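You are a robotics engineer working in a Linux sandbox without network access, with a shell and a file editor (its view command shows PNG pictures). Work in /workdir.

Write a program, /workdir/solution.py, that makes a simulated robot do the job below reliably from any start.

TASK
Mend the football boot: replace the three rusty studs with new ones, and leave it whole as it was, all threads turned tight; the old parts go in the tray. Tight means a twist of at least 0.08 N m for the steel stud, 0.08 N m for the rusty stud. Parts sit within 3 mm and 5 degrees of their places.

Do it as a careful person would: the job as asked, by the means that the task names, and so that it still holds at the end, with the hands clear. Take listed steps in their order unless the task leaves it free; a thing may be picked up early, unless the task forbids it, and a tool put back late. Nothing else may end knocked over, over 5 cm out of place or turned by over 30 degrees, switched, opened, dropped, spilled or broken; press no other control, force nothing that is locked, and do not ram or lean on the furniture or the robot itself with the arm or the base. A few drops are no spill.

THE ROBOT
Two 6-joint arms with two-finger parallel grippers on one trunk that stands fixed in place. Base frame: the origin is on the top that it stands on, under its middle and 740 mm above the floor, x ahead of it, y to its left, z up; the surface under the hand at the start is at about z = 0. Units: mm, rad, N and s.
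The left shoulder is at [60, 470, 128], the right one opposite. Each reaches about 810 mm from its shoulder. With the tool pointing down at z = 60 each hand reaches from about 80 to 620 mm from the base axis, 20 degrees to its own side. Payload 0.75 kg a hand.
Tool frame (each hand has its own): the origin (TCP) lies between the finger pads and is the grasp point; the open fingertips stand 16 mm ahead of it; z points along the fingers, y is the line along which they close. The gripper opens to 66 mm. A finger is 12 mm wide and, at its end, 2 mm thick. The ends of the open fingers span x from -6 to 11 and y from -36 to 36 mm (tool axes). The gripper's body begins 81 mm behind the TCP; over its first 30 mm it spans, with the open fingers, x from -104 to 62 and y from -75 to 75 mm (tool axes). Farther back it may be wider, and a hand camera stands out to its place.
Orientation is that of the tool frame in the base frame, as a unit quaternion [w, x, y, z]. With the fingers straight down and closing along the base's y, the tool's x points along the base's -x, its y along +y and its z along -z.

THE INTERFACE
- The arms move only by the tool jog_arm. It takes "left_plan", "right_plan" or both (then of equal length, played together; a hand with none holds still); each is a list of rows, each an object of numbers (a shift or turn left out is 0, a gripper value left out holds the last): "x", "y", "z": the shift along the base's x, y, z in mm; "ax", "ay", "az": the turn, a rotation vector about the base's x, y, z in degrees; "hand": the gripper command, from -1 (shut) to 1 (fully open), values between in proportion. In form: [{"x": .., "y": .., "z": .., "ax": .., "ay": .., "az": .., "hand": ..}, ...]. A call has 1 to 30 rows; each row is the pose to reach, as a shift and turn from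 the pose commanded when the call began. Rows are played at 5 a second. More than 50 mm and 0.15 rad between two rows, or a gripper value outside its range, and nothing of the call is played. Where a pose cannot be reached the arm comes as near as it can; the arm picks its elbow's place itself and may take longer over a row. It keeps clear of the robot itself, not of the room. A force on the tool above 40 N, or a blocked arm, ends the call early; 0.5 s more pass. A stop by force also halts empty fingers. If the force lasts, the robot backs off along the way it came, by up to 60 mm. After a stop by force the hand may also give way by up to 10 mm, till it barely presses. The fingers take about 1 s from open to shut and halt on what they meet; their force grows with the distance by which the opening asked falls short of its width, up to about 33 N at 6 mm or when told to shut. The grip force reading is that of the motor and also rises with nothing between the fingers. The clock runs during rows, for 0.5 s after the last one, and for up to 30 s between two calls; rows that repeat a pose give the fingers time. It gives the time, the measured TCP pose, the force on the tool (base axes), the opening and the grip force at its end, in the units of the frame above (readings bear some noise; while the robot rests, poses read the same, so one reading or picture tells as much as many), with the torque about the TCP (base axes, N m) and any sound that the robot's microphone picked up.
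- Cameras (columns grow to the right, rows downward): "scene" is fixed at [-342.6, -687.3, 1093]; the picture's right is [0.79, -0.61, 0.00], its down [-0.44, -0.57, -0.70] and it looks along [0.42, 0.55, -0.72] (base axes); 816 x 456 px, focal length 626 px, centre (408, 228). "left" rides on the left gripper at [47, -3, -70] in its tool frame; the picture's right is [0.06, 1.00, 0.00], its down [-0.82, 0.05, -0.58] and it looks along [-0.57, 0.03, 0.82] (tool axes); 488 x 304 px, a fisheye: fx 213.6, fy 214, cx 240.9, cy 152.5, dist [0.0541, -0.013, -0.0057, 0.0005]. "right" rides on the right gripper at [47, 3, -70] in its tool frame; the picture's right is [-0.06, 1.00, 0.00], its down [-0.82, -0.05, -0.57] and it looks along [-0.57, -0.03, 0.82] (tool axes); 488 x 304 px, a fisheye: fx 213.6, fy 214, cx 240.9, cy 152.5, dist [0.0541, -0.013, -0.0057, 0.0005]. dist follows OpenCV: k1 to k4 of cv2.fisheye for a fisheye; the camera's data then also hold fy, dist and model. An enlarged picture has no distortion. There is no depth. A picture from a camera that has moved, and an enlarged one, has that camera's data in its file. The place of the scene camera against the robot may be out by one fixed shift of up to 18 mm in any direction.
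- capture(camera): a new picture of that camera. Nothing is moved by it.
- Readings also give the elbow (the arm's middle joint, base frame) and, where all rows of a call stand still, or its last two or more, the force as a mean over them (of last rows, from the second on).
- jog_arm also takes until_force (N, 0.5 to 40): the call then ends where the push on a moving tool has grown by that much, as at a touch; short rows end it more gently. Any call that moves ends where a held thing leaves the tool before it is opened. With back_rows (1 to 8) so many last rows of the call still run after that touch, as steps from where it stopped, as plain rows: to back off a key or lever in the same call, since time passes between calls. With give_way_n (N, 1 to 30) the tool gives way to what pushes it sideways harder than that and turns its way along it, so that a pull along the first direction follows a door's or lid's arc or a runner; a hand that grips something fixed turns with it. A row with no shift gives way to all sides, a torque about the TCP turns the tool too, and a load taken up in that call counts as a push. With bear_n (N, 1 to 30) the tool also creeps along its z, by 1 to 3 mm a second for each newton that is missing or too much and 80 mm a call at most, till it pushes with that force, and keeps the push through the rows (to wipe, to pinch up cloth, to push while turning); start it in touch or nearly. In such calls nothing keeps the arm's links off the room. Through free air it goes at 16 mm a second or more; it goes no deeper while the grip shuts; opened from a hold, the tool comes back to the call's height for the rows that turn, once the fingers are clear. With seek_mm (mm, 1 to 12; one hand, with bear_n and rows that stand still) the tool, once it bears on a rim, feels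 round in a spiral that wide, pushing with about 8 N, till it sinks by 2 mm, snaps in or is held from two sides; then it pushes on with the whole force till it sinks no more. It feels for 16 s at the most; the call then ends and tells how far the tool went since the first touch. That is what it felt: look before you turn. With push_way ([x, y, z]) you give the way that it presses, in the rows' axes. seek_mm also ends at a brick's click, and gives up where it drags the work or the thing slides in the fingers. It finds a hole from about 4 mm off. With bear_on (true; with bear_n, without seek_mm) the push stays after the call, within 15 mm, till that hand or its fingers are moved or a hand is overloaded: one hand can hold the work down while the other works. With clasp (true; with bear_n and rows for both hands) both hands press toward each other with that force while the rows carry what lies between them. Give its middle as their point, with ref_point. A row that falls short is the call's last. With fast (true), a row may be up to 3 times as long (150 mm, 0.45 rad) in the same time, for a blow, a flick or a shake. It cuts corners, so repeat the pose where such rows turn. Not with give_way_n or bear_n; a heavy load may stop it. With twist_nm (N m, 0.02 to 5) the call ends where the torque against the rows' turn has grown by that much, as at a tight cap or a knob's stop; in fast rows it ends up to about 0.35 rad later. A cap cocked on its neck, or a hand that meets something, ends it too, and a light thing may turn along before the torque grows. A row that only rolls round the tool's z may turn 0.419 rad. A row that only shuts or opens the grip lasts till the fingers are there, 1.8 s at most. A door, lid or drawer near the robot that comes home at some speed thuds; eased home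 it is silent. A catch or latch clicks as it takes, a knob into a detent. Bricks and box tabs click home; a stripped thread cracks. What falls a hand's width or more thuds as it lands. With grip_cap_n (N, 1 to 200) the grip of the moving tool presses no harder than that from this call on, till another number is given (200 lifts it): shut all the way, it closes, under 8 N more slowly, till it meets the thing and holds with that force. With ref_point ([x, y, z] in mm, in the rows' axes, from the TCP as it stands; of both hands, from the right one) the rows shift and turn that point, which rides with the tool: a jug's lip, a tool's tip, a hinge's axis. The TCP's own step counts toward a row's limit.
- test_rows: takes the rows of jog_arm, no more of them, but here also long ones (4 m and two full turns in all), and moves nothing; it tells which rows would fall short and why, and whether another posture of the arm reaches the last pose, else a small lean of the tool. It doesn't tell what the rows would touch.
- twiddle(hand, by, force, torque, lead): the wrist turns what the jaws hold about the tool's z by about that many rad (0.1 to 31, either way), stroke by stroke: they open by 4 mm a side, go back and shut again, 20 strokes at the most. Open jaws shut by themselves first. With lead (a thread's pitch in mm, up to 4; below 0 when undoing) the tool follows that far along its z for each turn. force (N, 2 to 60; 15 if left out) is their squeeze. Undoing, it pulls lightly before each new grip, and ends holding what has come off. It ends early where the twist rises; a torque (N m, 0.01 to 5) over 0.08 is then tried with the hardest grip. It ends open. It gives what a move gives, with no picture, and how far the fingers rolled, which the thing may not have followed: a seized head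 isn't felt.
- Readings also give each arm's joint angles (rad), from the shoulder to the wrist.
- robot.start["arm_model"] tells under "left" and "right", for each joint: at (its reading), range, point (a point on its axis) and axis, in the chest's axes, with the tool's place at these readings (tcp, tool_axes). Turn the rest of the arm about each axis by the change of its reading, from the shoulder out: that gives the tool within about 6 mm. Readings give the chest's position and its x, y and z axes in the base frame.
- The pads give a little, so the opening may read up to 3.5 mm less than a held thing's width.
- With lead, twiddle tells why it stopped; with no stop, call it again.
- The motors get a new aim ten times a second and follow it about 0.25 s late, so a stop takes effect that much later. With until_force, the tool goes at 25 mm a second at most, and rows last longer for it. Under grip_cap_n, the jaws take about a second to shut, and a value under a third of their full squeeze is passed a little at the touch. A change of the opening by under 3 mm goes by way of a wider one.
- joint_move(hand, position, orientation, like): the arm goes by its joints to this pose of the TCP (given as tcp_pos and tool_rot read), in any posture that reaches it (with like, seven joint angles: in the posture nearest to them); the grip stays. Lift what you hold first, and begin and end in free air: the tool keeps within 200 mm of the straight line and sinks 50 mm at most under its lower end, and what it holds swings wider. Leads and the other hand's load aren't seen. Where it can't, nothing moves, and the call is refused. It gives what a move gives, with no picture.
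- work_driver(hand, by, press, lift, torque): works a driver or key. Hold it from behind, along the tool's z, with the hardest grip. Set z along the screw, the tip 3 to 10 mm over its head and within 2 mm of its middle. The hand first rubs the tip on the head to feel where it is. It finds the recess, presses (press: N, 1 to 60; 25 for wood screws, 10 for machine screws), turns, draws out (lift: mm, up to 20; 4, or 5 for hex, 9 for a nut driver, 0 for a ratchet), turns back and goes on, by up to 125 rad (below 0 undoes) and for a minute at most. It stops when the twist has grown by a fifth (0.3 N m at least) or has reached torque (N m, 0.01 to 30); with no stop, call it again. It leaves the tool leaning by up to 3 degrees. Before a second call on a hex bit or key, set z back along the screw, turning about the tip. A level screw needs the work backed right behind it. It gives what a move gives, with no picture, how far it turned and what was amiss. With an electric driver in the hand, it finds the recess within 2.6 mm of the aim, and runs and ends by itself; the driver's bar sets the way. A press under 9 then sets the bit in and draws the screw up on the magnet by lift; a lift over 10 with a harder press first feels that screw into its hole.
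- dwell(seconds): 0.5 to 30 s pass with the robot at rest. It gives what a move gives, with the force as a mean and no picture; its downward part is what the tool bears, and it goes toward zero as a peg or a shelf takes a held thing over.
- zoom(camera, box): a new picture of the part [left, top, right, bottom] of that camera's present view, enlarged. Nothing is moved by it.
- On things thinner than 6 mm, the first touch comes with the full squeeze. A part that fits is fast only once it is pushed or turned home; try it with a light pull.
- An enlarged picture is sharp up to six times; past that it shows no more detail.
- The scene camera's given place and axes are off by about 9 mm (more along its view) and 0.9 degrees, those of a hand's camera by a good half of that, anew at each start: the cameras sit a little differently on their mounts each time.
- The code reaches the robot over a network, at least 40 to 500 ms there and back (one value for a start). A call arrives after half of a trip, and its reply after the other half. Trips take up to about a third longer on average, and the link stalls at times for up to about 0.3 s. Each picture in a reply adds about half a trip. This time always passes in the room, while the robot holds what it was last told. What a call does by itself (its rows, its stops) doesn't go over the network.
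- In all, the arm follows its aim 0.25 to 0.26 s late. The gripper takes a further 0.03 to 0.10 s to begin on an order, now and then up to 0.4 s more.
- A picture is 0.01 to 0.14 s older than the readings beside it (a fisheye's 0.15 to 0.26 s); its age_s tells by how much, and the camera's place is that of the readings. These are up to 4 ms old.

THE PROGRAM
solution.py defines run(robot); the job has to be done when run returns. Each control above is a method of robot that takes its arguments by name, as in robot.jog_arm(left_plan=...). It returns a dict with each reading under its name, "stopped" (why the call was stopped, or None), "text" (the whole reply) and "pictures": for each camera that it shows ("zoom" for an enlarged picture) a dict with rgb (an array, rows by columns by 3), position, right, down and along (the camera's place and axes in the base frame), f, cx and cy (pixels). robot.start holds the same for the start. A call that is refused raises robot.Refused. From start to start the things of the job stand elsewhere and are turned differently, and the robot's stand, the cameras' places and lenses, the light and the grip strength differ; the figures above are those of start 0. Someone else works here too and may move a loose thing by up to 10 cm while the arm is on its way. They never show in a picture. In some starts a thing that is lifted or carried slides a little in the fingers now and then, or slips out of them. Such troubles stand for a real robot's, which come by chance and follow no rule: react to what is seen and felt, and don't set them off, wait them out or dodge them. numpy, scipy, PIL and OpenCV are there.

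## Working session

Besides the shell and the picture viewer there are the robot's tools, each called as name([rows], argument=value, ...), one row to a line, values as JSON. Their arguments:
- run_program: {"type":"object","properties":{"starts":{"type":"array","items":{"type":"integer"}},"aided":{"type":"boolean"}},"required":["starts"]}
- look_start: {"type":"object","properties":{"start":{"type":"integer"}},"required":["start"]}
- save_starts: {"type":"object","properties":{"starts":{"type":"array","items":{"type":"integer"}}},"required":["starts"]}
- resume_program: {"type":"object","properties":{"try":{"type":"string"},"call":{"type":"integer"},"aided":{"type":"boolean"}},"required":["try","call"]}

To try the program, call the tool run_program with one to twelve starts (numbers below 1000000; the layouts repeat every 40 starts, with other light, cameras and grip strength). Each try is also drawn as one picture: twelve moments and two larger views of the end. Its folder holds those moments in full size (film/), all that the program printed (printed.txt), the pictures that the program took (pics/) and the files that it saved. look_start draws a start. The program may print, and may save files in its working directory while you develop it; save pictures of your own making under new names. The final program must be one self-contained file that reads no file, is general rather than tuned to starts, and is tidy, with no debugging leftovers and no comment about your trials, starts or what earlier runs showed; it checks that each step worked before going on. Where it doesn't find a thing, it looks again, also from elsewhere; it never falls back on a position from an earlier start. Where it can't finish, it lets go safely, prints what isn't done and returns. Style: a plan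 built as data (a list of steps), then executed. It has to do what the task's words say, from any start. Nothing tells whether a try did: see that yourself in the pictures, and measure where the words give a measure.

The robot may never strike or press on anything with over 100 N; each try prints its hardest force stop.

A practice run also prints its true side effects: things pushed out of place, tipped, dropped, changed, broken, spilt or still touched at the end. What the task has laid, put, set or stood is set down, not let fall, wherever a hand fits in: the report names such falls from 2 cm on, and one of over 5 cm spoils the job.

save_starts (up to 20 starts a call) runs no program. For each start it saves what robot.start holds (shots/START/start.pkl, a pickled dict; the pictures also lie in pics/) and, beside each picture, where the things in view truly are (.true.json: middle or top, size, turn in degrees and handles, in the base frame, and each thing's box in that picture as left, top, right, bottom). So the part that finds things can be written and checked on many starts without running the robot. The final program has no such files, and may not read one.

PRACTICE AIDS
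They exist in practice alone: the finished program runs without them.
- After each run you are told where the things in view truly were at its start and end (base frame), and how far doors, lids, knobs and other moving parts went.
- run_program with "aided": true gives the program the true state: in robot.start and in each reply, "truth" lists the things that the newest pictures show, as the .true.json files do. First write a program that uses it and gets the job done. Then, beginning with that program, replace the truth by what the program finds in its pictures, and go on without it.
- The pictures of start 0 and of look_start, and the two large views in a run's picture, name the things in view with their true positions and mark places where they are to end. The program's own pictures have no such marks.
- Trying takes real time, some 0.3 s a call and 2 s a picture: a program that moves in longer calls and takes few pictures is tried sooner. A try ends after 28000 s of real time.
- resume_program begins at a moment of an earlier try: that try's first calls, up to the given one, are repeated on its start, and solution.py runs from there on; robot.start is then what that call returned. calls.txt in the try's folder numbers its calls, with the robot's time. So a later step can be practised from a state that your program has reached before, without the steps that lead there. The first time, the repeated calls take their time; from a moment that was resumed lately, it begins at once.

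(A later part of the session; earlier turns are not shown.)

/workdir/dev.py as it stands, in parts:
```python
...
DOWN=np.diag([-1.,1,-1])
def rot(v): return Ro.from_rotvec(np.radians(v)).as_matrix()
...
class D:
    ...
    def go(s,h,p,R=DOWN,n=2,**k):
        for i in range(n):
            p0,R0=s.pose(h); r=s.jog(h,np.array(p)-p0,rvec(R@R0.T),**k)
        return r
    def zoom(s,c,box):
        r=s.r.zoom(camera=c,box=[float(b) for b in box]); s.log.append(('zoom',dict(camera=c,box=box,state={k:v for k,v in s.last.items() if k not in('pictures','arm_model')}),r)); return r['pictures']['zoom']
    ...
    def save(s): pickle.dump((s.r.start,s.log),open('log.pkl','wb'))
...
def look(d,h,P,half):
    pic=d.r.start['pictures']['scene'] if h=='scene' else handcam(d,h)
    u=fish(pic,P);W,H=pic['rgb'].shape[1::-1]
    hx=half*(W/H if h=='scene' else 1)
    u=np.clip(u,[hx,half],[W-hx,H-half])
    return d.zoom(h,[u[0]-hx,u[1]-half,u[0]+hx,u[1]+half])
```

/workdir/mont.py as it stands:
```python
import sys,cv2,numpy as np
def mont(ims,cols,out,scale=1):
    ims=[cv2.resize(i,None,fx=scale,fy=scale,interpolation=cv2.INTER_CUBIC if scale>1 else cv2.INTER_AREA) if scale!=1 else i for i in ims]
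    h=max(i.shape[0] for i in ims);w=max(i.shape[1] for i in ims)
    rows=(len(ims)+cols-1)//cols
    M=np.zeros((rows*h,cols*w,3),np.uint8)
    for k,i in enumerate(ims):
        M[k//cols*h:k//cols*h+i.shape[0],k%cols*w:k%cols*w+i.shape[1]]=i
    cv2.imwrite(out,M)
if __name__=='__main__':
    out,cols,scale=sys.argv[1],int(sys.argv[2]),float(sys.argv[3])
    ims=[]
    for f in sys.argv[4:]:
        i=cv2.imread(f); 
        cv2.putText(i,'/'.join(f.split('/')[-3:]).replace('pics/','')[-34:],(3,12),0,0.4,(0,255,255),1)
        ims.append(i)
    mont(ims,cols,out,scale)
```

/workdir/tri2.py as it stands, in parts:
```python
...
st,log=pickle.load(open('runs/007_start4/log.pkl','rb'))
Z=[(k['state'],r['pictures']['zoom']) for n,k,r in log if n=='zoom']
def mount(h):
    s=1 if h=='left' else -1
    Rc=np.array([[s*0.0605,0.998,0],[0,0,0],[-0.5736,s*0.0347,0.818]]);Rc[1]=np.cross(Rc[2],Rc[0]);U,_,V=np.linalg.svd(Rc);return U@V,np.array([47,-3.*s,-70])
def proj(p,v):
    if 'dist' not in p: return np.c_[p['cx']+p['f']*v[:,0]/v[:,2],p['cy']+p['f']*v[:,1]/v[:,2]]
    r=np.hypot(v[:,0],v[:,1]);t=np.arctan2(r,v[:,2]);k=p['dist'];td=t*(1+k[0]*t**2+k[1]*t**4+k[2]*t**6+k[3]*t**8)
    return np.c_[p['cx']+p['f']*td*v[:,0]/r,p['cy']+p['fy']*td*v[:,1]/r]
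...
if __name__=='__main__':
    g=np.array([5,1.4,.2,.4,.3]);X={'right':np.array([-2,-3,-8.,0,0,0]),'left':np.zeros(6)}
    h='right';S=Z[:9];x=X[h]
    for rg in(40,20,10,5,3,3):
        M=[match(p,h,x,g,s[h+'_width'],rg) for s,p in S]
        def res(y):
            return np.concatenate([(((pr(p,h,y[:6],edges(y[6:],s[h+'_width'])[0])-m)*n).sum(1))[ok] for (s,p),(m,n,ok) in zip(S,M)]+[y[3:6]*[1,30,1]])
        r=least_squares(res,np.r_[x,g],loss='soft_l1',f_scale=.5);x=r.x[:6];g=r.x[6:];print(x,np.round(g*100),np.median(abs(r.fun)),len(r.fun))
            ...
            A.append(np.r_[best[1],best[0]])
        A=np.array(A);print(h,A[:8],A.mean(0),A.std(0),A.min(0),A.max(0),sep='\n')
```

```bash
cd /workdir; python3 - <<'E'
s=open('tri2.py').read()
s=s.replace("+[y[3:6]*[1,30,1]])","+[y[3:6]*[1,30,1],(y[6:]-[4.92,1.4,.17,.4,.3])*[100,100,0,300,0]])")
s=s.replace("for rg in(40,20,10,5,3,3)","for rg in(60,40,20,10,5,3,3)")
open('tri2.py','w').write(s)
E
python3 tri2.py
```

```text
[-2.08 -3.16 -8.18  0.29  0.    0.39] [492. 140.  13.  18. 143.] 0.7929646710128212 387
[-2.01 -2.79 -8.21  0.11 -0.    0.31] [ 492.  140.   14.   40. -220.] 0.831976259250964 349
[-2.18 -2.84 -8.21  0.1   0.    0.4 ] [492. 140.  16.  40. 190.] 1.1639786908172332 268
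[-2.21 -2.92 -8.21  0.14  0.    0.4 ] [  492.   140.    17.    40. -6889.] 0.8170237640020162 243
[-2.16 -3.09 -8.2   0.25  0.    0.4 ] [  492.   140.    17.    40. -6889.] 0.6827629675867708 212
[-2.06 -3.22 -8.18  0.29  0.    0.45] [  492.   140.    17.    40. -6889.] 0.4909027426851299 193
[-2.02 -3.3  -8.17  0.33  0.    0.48] [  492.   140.    17.    40. -6889.] 0.5121740669517991 193
[4.920001156612481, 1.4, 0.16867279926140727, 0.4, -68.88784468027322]
left
[[ 9.55e+08  5.63e+08 -1.15e+09 -2.84e-11 -2.05e-11  4.24e-11  4.00e+01]
 [ 2.55e+00  2.72e-01  7.22e-01 -4.11e-01 -1.07e+00  3.87e-01  3.90e+01]
 [-4.44e+00  3.94e+00  1.83e+00  1.10e-01  3.51e-01  2.25e-01  4.00e+01]
 [-5.07e-01  1.37e+00 -8.12e+00 -6.91e-02 -8.77e-01 -3.53e-01  3.90e+01]
 [-1.01e+01  3.22e+00  4.49e+00 -2.66e-01  9.11e-01  3.42e-01  4.00e+01]
 [ 4.10e+00  3.91e+00 -3.47e+00 -4.21e-01 -8.75e-01 -3.12e-01  2.70e+01]
 [-3.67e+00  5.44e-01 -2.52e+00 -1.49e-01 -2.57e-02  1.12e-01  4.00e+01]
 [-8.45e+00  4.20e-01 -2.00e+00 -2.36e-01  6.37e-01 -7.88e-01  4.00e+01]]
[ 23865790.78  14076630.03 -28821964.19        -0.01        -0.35         0.29        38.45]
[1.49e+08 8.79e+07 1.80e+08 7.36e-01 1.58e+00 1.10e+00 2.99e+00]
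[-1.23e+01 -8.15e+00 -1.15e+09 -1.29e+00 -7.08e+00 -7.88e-01  2.70e+01]
[9.55e+08 5.63e+08 1.21e+01 2.07e+00 1.80e+00 6.62e+00 4.00e+01]
right
[[-9.33  0.5   7.68  0.34  0.74 -0.14 34.  ]
 [-3.2   2.06  1.21  0.43  0.05 -0.24 32.  ]
 [-5.57 -1.46 -0.45  0.19 -0.09 -0.29 35.  ]
 [-3.27 -3.64  5.91 -0.3   0.33 -0.09 39.  ]
 [-2.91 -2.01 -7.33 -0.14 -0.31 -0.14 40.  ]
 [ 0.37 -1.06 -1.65  0.54 -0.47 -0.04 40.  ]
 [-4.75  1.79 -2.44  0.73 -0.   -0.03 38.  ]
 [ 1.24 -0.29 -6.48  0.78 -0.43  0.33 35.  ]]
[-2.55 -0.87 -0.1   0.21 -0.1   0.05 37.73]
[2.3  2.47 4.11 0.46 0.47 0.27 2.16]
[-9.33 -6.54 -8.98 -0.63 -1.17 -0.79 32.  ]
[ 1.56  4.85  7.68  1.3   0.74  0.61 40.  ]
```

View /workdir/v/a.png

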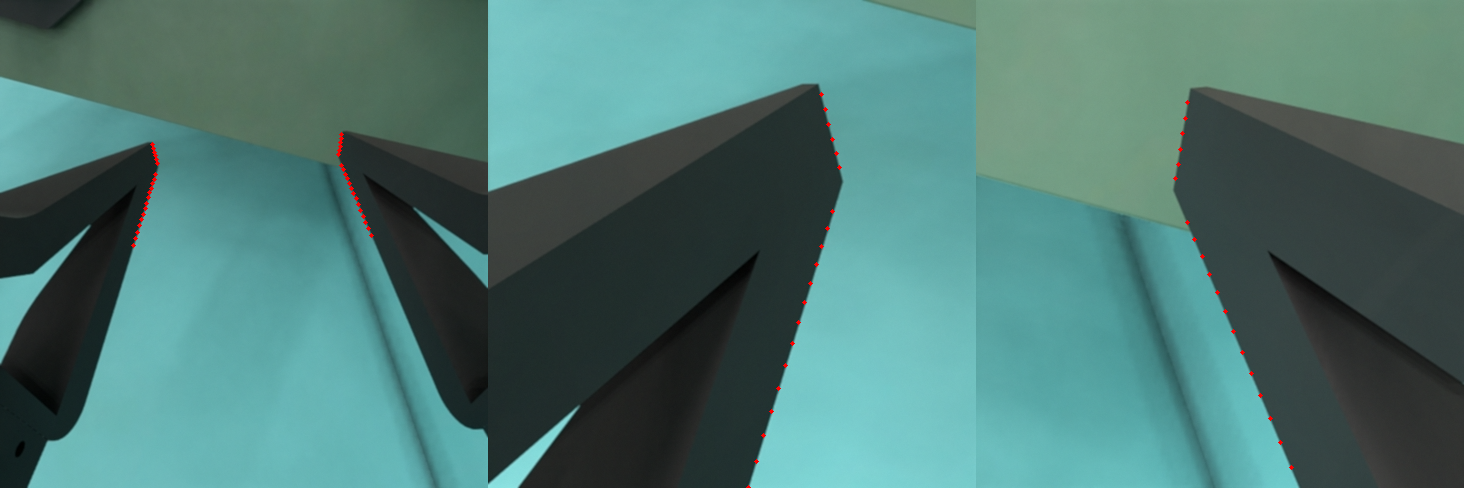

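```bash
cd /workdir; python3 - <<'E'
from tri2 import *
R,c=mount('right');R=R@rot([.33,0,.3]);c=c+[-2.05,-3.2,-8.18]
def ray(i,u):
    p=Z[i][1];return R.T@np.array([(u[0]-p['cx'])/p['f'],(u[1]-p['cy'])/p['f'],1])
N=[]
for i,s,a,b in((1,-1,(315,84),(0,191)),(4,-1,(299,73),(0,188)),(7,-1,(280,65),(0,192)),(2,1,(230,87),(488,144)),(5,1,(252,73),(488,135)),(8,1,(277,63),(488,132))):
    n=np.cross(ray(i,a),ray(i,b));n/=np.linalg.norm(n);N.append(n*[1,s,1])
    r=ray(i,a);t=(16-c[2])/r[2];print(c+r*t,Z[i][0]['right_width']/2)
v=np.linalg.svd(np.array(N))[2][-1];print(v/-v[2]*100)
# inner-face top edge, on plane y=-w/2
for i,s,b in((1,-1,(0,287)),(4,-1,(0,333)),(2,1,(488,214)),(5,1,(488,234))):
    r=ray(i,b);t=(s*Z[i][0]['right_width']/2-c[1])/r[1];print(c+r*t)
E
```

```text
[  4.9  -34.51  16.  ] 33.05
[  4.86 -23.    16.  ] 21.55
[  4.91 -11.46  16.  ] 10.0
[ 4.99 34.42 16.  ] 33.05
[ 4.98 22.89 16.  ] 21.55
[ 5.03 11.42 16.  ] 10.0
[  20.03   43.71 -100.  ]
[ 17.3  -33.05 -34.73]
[ 20.26 -21.55 -42.44]
[ 15.46  33.05 -26.88]
[ 18.    21.55 -33.27]
```

```bash
cd /workdir; sed -i 's/\[4.92,1.4,.17,.4,.3\]/[4.92,1.4,.17,.24,.3]/; s/g=np.array(\[5,1.4,.2,.4,.3\])/g=np.array([4.92,1.4,.17,.24,.42])/; s/for rg in(60,40,20,10,5,3,3)/for rg in(20,10,5,3,3)/' tri2.py; sed -i 's/A=np.array(A);print(h,A\[:8\],/A=np.array(A);A=A[A[:,-1]>50];print(h,len(A),/' tri2.py; python3 tri2.py
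```

```text
[-2.05 -4.11 -8.16  0.78  0.    0.52] [492. 140.  14.  20.  44.] 0.49758268419472085 391
[-2.06 -3.48 -8.15  0.51  0.    0.31] [492. 140.  16.  20.  43.] 0.5213222921803036 390
[-2.05 -3.49 -8.15  0.52  0.    0.31] [492. 140.  16.  20.  43.] 0.4955838664588277 365
[-2.05 -3.7  -8.17  0.61  0.    0.36] [492. 140.  16.  20.  43.] 0.4632955026269302 340
[-2.04 -3.75 -8.18  0.64  0.    0.37] [492. 140.  15.  20.  43.] 0.48640735266038504 340
[4.92047041551977, 1.4004680777474094, 0.1546529239247013, 0.2030916817910545, 0.4282772622115845]
left
35
[-1.85  0.65 -0.45 -0.25  0.31 -0.03 58.86]
[3.65 2.13 5.37 0.55 0.57 0.49 4.86]
[ -8.02  -4.85 -12.56  -1.49  -0.67  -0.92  51.  ]
[ 5.23  4.53 11.68  1.33  2.22  1.46 68.  ]
right
37
[-1.54 -0.77 -0.26  0.24  0.29  0.07 61.11]
[2.18 1.91 3.79 0.6  0.43 0.41 4.34]
[-6.49 -5.25 -8.56 -0.81 -0.6  -0.93 51.  ]
[ 2.62  3.3   6.42  1.76  1.09  0.62 68.  ]
```

```bash
cd /workdir
cat > solution.py <<'E'
import sys,os; sys.path.insert(0,'/workdir')
from dev import *
def run(robot):
    d=D(robot);h='right'
    def aim(P,dist,R,half):
        c=np.array([47,3,-70.]);a=np.array([-.57,-.03,.82]);a=np.array([-.33,-.03,.94])
        p=np.array(P)-R@(c+a*dist);d.go(h,p,R);look(d,h,P,half)
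    d.go(h,[200,-250,280]);d.zoom(h,[110,40,374,304])
    aim([218,-130,160],170,rot([0,0,90])@rot([0,-55,0])@DOWN,60);look(d,h,[245,-100,150],120)
    d.go(h,[200,-250,280])
    aim([165,-383,10],170,rot([0,0,0])@rot([0,20,0])@DOWN,45)
    aim([125,-188,13],170,rot([0,0,60])@rot([0,-40,0])@DOWN,45)
    d.go(h,[200,-250,280])
    for yaw in (90,45,0,-45,-90,-135,150,120):
        if yaw==150: d.go(h,[240,-75,250],DOWN,n=1);d.go(h,[240,-75,250],rot([0,0,90])@DOWN,n=1)
        d.go(h,[240,-75,250],rot([0,0,yaw])@DOWN);d.zoom(h,[110,0,374,200])
    d.save()
E
```

```text
(no output)
```

run_program(starts=[1])

```text
start 1: the program ran to its end; ended at 66 s after 43 calls; force stops 0; side effects: none; picture: runs/008_start1/film.png
truly, at the start (base frame, mm): steel stud middle [219.0, 60.0, 164.0], turned -90.0 degrees; steel stud middle [165.0, -383.0, 10.0], turned 77.0 degrees; steel stud middle [224.0, -223.0, 13.0], turned 12.0 degrees; steel stud middle [268.0, -75.0, 164.0], turned -90.0 degrees; steel stud middle [218.0, -130.0, 164.0], turned -90.0 degrees; steel stud middle [125.0, -188.0, 13.0], turned 91.0 degrees; rusty stud middle [261.0, 60.0, 164.0], turned -90.0 degrees; rusty stud middle [213.0, -75.0, 164.0], turned -90.0 degrees; rusty stud middle [267.0, -130.0, 164.0], turned -90.0 degrees; scrap tray top [221.0, 183.0, 4.0], turned 6.0 degrees; leaflet middle [465.0, -217.0, 133.0], turned -88.0 degrees; tray middle [221.0, 183.0, 14.0], turned 6.0 degrees
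truly, at the end (base frame, mm): steel stud middle [219.0, 60.0, 164.0], turned -90.0 degrees; steel stud middle [165.0, -383.0, 10.0], turned 77.0 degrees; steel stud middle [224.0, -223.0, 13.0], turned 12.0 degrees; steel stud middle [268.0, -75.0, 164.0], turned -90.0 degrees; steel stud middle [218.0, -130.0, 164.0], turned -90.0 degrees; steel stud middle [125.0, -188.0, 13.0], turned 91.0 degrees; rusty stud middle [261.0, 60.0, 164.0], turned -90.0 degrees; rusty stud middle [213.0, -75.0, 164.0], turned -90.0 degrees; rusty stud middle [267.0, -130.0, 164.0], turned -90.0 degrees; scrap tray top [221.0, 183.0, 4.0], turned 6.0 degrees; leaflet middle [465.0, -217.0, 133.0], turned -88.0 degrees; tray middle [221.0, 183.0, 14.0], turned 6.0 degrees
```

```bash
cd /workdir; F=(runs/008_start1/pics/*zoom*.png); python3 mont.py v/a.png 2 1.5 ${F[@]:1:4}
```

```text
(no output)
```

View /workdir/v/a.png

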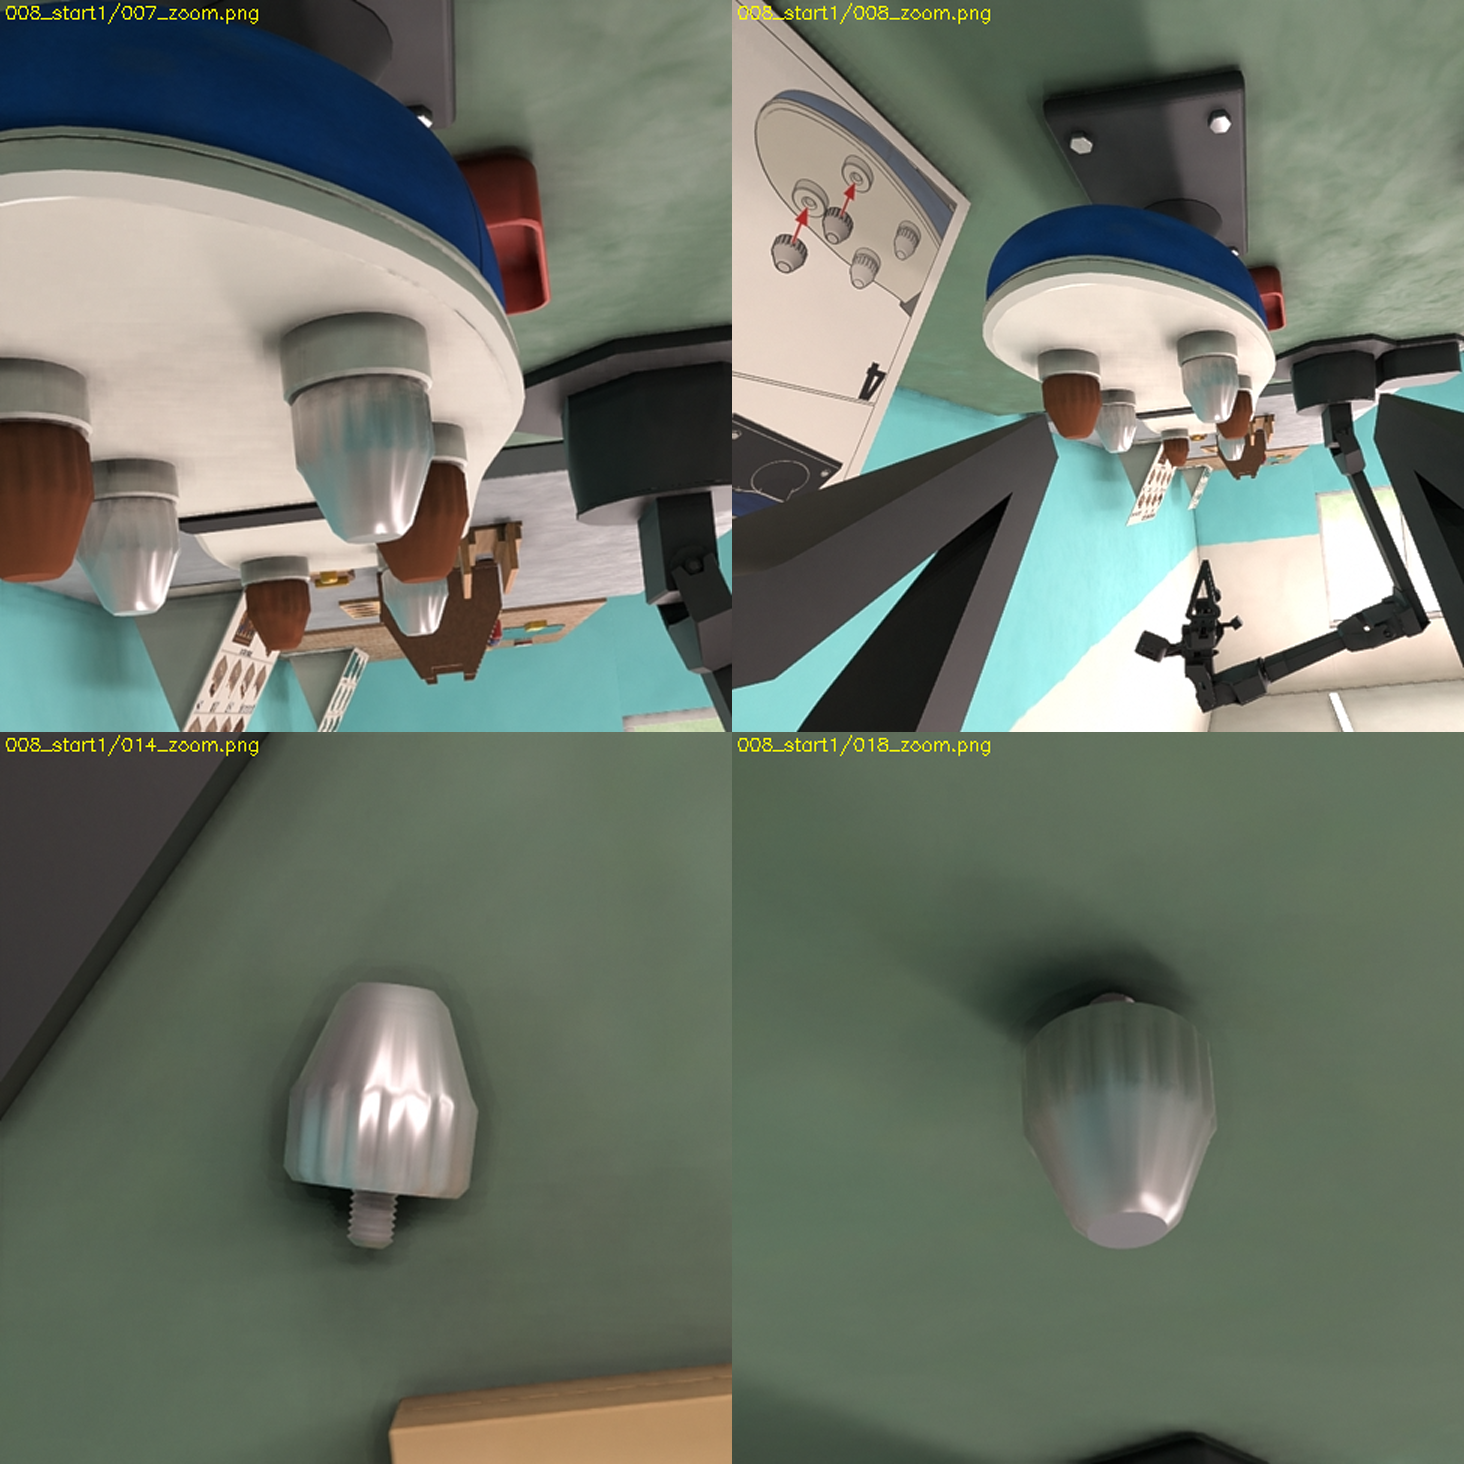

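```bash
cd /workdir
cat > ba.py <<'E'
from tri2 import *
from mont import mont
from scipy.interpolate import CubicSpline
def views(run,sl,h='right'):
    st,log=pickle.load(open(f'runs/{run}/log.pkl','rb'))
    return [(k['state'],r['pictures']['zoom']) for n,k,r in log if n=='zoom' and k['camera']==h][sl]
def cam(p,x):
    R=np.array([p['right'],p['down'],p['along']]);U,_,V=np.linalg.svd(R);R=U@V
    C=np.array([240,-50,155.]);M=rot(x[3:6]);return R@M.T, C+M@(p['position']-C)+x[:3]
def pj(p,x,P):
    R,c=cam(p,x);return proj(p,(P-c)@R.T)
def back(p,x,u,z):
    R,c=cam(p,x);r=np.c_[(u[:,0]-p['cx'])/p['f'],(u[:,1]-p['cy'])/p['f'],np.ones(len(u))]@R
    return c+r*((z-c[2])/r[:,2])[:,None]
if __name__=='__main__':
    V=views('006_start1',slice(0,99))+views('008_start1',slice(5,99))
    RU=np.array([[267,-130,166],[213,-75,166],[261,60,166.]]);acc=[];X=[]
    for s,p in V:
        im=p['rgb'].astype(float);m=((im[...,0]>1.45*im[...,1])&(im[...,1]>1.25*im[...,2])&(im[...,0]>40)).astype(np.uint8)
        n,l,stt,c=cv2.connectedComponentsWithStats(cv2.morphologyEx(m,cv2.MORPH_OPEN,np.ones((3,3))));c=c[1:][stt[1:,4]>60]+.5
        if len(c)<3: X.append(None);continue
        B=back(p,np.zeros(6),c,166);k=np.linalg.norm(B[None]-RU[:,None],axis=2).argmin(1)
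        if len(set(k))<3: X.append(None);continue
        r=least_squares(lambda x:np.r_[(pj(p,x,RU)-c[k]).ravel(),x*[.05,.05,.05,.3,.3,.3]],np.zeros(6));X.append(r.x)
        gx,gy=np.meshgrid(np.arange(180,300,.5),np.arange(-190,110,.5));u=pj(p,r.x,np.c_[gx.ravel(),gy.ravel(),np.full(gx.size,149.)]).astype(np.float32).reshape(gx.shape+(2,))
        acc.append(cv2.remap(p['rgb'][...,::-1],u[...,0]-.5,u[...,1]-.5,cv2.INTER_LINEAR))
    pickle.dump((V,X),open('ba0.pkl','wb'))
    print(len(acc),np.array([x for x in X if x is not None])[:8]);med=np.median(acc,0).astype(np.uint8);cv2.imwrite('v/med.png',med);mont([med]+acc[:5],6,'v/a.png')
E
python3 ba.py
```

```text
26 [[-0.63 -2.18  0.42 -0.75  0.89 -3.43]
 [-1.01 -0.24 -0.57 -1.01  0.9  -3.49]
 [ 2.68 -5.82 -0.21 -1.97  0.03 -3.31]
 [-2.14 -2.08  0.73 -0.84 -0.27 -3.57]
 [ 4.88 -3.58  1.55 -0.28  0.05 -3.46]
 [-1.75 -1.88  1.66 -1.25 -0.18 -3.91]
 [ 3.04 -3.19  0.22 -0.75  0.27 -3.51]
 [ 5.58  0.17 -0.27 -1.11  0.36 -3.37]]
```

View /workdir/v/a.png

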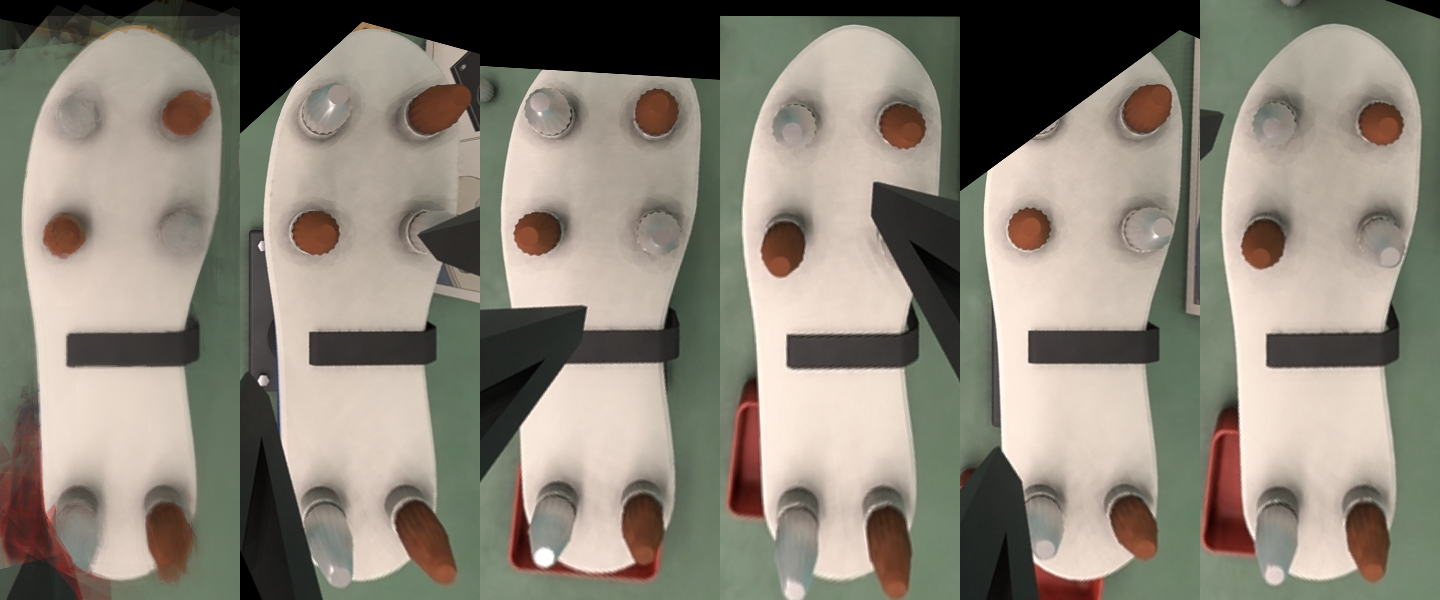

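```bash
cd /workdir; cat > ba2.py <<'E'
from ba import *
from scipy.spatial import ConvexHull
from scipy.sparse import lil_matrix
V,X=pickle.load(open('ba0.pkl','rb'));V=[v for v,x in zip(V,X) if x is not None];X=np.array([x for x in X if x is not None])
C0=np.array([(135,26),(165,33),(195,60),(214,100),(221,150),(217,210),(205,265),(190,315),(186,365),(191,430),(196,490),(193,530),(170,567),(120,580),(72,566),(47,530),(42,480),(40,420),(36,350),(27,280),(22,210),(30,135),(50,85),(90,42)])/2+[180,-190]
t0=np.r_[0,np.cumsum(np.linalg.norm(np.roll(C0,-1,0)-C0,axis=1))];S0=CubicSpline(t0,np.vstack([C0,C0[:1]]),bc_type='periodic')
def nrm(S,t): d=S(t,1);d/=np.linalg.norm(d,axis=1)[:,None];return np.c_[d[:,1],-d[:,0]]
N0=nrm(S0,t0[:-1]);ts=np.linspace(0,t0[-1],150,endpoint=False);NS=nrm(S0,ts)
RU=np.array([[267,-130],[213,-75],[261,60.]])
PROF=np.array([[9.3,157.7],[9.3,166],[5.5,175.5],[4,177]]);an=np.linspace(0,2*np.pi,40,endpoint=False)
G0=np.r_[np.zeros(24),149,142,0,RU.ravel(),213.5,-23.5,-7.5,152,PROF[:,0],PROF[:,1]]
def model(g):
    C=C0+N0*g[:24,None];o=CubicSpline(t0,np.vstack([C,C[:1]]),bc_type='periodic')(ts)
    top=np.c_[o,np.full(150,g[24])];bot=np.c_[o-NS*g[26],np.full(150,g[25])]
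    x0,y0,y1,z=g[33:37];a=np.linspace(x0+2,268,12)
    strap=np.r_[np.c_[a,0*a+y0,0*a+z],np.c_[a,0*a+y1,0*a+z],np.c_[[x0]*4,np.linspace(y0+2,y1-2,4),[z]*4]]
    ring=np.vstack([np.c_[r*np.cos(an),r*np.sin(an),0*an+z] for r,z in zip(g[37:41],g[41:45])])
    return np.vstack([top,bot,strap]+[ring+np.r_[c,0] for c in g[27:33].reshape(3,2)])
SN=np.array([[0,-1,0]]*12+[[0,1,0]]*12+[[-1,0,0]]*4,float)
def samp(im,u,n,rg):
    t=np.arange(-rg,rg+.01,.25);q=u[:,None]+n[:,None]*t[None,:,None];v=map_coordinates(im,[q[...,1]-.5,q[...,0]-.5],order=1,cval=np.nan)
    g=np.nan_to_num(v[:,:-4]-v[:,4:]);k=g.argmax(1);return u+n*t[k+2][:,None],g.max(1),v
def match(p,x,g,rg):
    P=model(g);u=pj(p,x,P);im=gaussian_filter(p['rgb'].astype(float),(.6,.6,0));L=im.min(2);out=[]
    def nn(I,N3):
        t=pj(p,x,P[I]+np.cross([0,0,.1],N3))-u[I];t/=np.linalg.norm(t,axis=1)[:,None];n=np.c_[t[:,1],-t[:,0]]
        return n*np.sign((n*(pj(p,x,P[I]+.1*N3)-u[I])).sum(1))[:,None]
    N3=np.c_[NS,np.zeros(150)];I=np.arange(150);n=nn(I,N3);I=np.where(((u[150:300]-u[:150])*n).sum(1)>0,I+150,I)
    m,s,v=samp(L,u[I],n,rg);ok=(s>15)&(v[:,0]>120);out.append((I[ok],I[ok],0*s[ok],m[ok],n[ok]))
    I=np.arange(300,328);n=nn(I,SN);m,s,v=samp(-L,u[I],n,rg);ok=(s>20)&(((cam(p,x)[1]-P[I])*SN).sum(1)<5);out.append((I[ok],I[ok],0*s[ok],m[ok],n[ok]))
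    rust=(im[...,0]-im[...,2])/(im[...,0]+20)*100
    for k in range(3):
        b=328+160*k;H=ConvexHull(u[b:b+160]).vertices+b;A=[];B=[];F=[]
        for i,j in zip(H,np.roll(H,-1)):
            c=int(np.ceil(np.linalg.norm(P[i]-P[j])/2.5))
            for f in (np.arange(c)+.5)/c:A.append(i);B.append(j);F.append(f)
        A,B,F=map(np.array,(A,B,F));t=u[B]-u[A];t/=np.linalg.norm(t,axis=1)[:,None];n=np.c_[t[:,1],-t[:,0]]
        m,s,v=samp(-im[...,2],u[A]+F[:,None]*(u[B]-u[A]),n,rg);ok=(s>10);out.append((A[ok],B[ok],F[ok],m[ok],n[ok]))
    return [np.concatenate(a) for a in zip(*out)]
def r1(p,x,P,M):
    A,B,F,m,n=M;return ((pj(p,x,P[A]+F[:,None]*(P[B]-P[A]))-m)*n).sum(1)
g=G0.copy();W=np.r_[np.full(24,.1),.3,.3,.3,np.full(6,10),.1,.1,.1,.3,[5]*4,[10,10,10,30]]
for it,rg in enumerate((12,8,5,4,3,3,2.5)):
    M=[match(p,x,g,rg) for (s,p),x in zip(V,X)]
    if it<2:
        P=model(g);X=np.array([least_squares(lambda y:r1(p,y,P,m),x,loss='cauchy',f_scale=1.5).x for (s,p),x,m in zip(V,X,M)]);continue
    def res(y):
        P=model(y[:45]);return np.concatenate([r1(p,x,P,m) for (s,p),x,m in zip(V,y[45:].reshape(-1,6),M)]+[(y[:45]-G0)*W])
    y=np.r_[g,X.ravel()];idx=np.repeat(np.arange(len(V)),[len(m[0]) for m in M])
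    for k in range(3):
        r=res(y);J=np.zeros((len(r),len(y)))
        for j in range(45): e=y.copy();e[j]+=1e-3;J[:,j]=(res(e)-r)*1e3
        for j in range(6):
            e=y.copy();e[45+j::6]+=1e-3;J[np.arange(len(idx)),45+6*idx+j]=((res(e)-r)*1e3)[:len(idx)]
        w=np.ones(len(r));w[:len(idx)]=1/(1+(r[:len(idx)]/.6)**2);y=y-np.linalg.solve(J.T@(J*w[:,None])+1e-6*np.eye(len(y)),J.T@(w*r))
    g=y[:45];X=y[45:].reshape(-1,6);print(len(r),np.median(abs(r)),g[24:])
C=C0+N0*g[:24,None];print(np.round(C-[240,-35],1).tolist())
pickle.dump((V,X,g),open('ba1.pkl','wb'))
ims=[]
for (s,p),x,m in list(zip(V,X,M))[:6]:
    im=cv2.resize(p['rgb'][...,::-1],None,fx=1.2,fy=1.2);r=r1(p,x,model(g),m)
    for u,e in zip(m[3],r):cv2.circle(im,tuple(np.int32(u*1.2)),1,(0,255,0) if abs(e)<.7 else (0,0,255),-1)
    ims.append(im)
mont(ims,3,'v/a.png')
E
python3 ba2.py
```

```text
6776 0.24777644160861892 [ 147.07  142.79    0.3   267.01 -130.02  213.01  -74.95  260.99   59.98  213.62  -24.38   -9.58  151.32    9.71    9.64    5.78    4.07  157.61  166.03  175.56  177.  ]
6752 0.23954372025991086 [ 147.2   138.98    0.68  267.01 -130.02  213.    -74.95  260.99   59.98  213.55  -24.36   -9.63  151.38    9.73    9.65    5.79    4.06  157.61  166.04  175.56  177.  ]
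6743 0.24641803354334932 [ 147.26  139.43    0.64  267.01 -130.02  213.    -74.94  260.99   59.98  213.51  -23.44   -9.63  151.38    9.73    9.65    5.79    4.05  157.6   166.04  175.56  177.  ]
6744 0.2478768371297181 [ 147.26  139.39    0.64  267.01 -130.02  213.    -74.95  260.99   59.98  213.58  -23.41   -9.63  151.37    9.73    9.65    5.79    4.04  157.61  166.04  175.55  177.  ]
6736 0.24813011365688914 [ 147.26  139.27    0.65  267.01 -130.02  213.    -74.95  260.99   59.98  213.57  -23.47   -9.64  151.38    9.73    9.65    5.79    4.05  157.61  166.04  175.55  177.  ]
[[7.5, -142.9], [22.6, -138.7], [38.7, -125.9], [49.2, -105.6], [50.3, -80.0], [48.3, -50.0], [41.1, -22.9], [33.8, 2.2], [32.3, 27.5], [36.0, 59.9], [38.3, 90.0], [35.4, 109.7], [23.2, 126.1], [-0.0, 135.0], [-22.8, 126.4], [-35.5, 109.7], [-39.1, 85.0], [-40.3, 55.0], [-41.6, 20.0], [-46.1, -15.1], [-48.8, -50.0], [-43.7, -87.2], [-34.3, -112.1], [-14.7, -133.5]]
```

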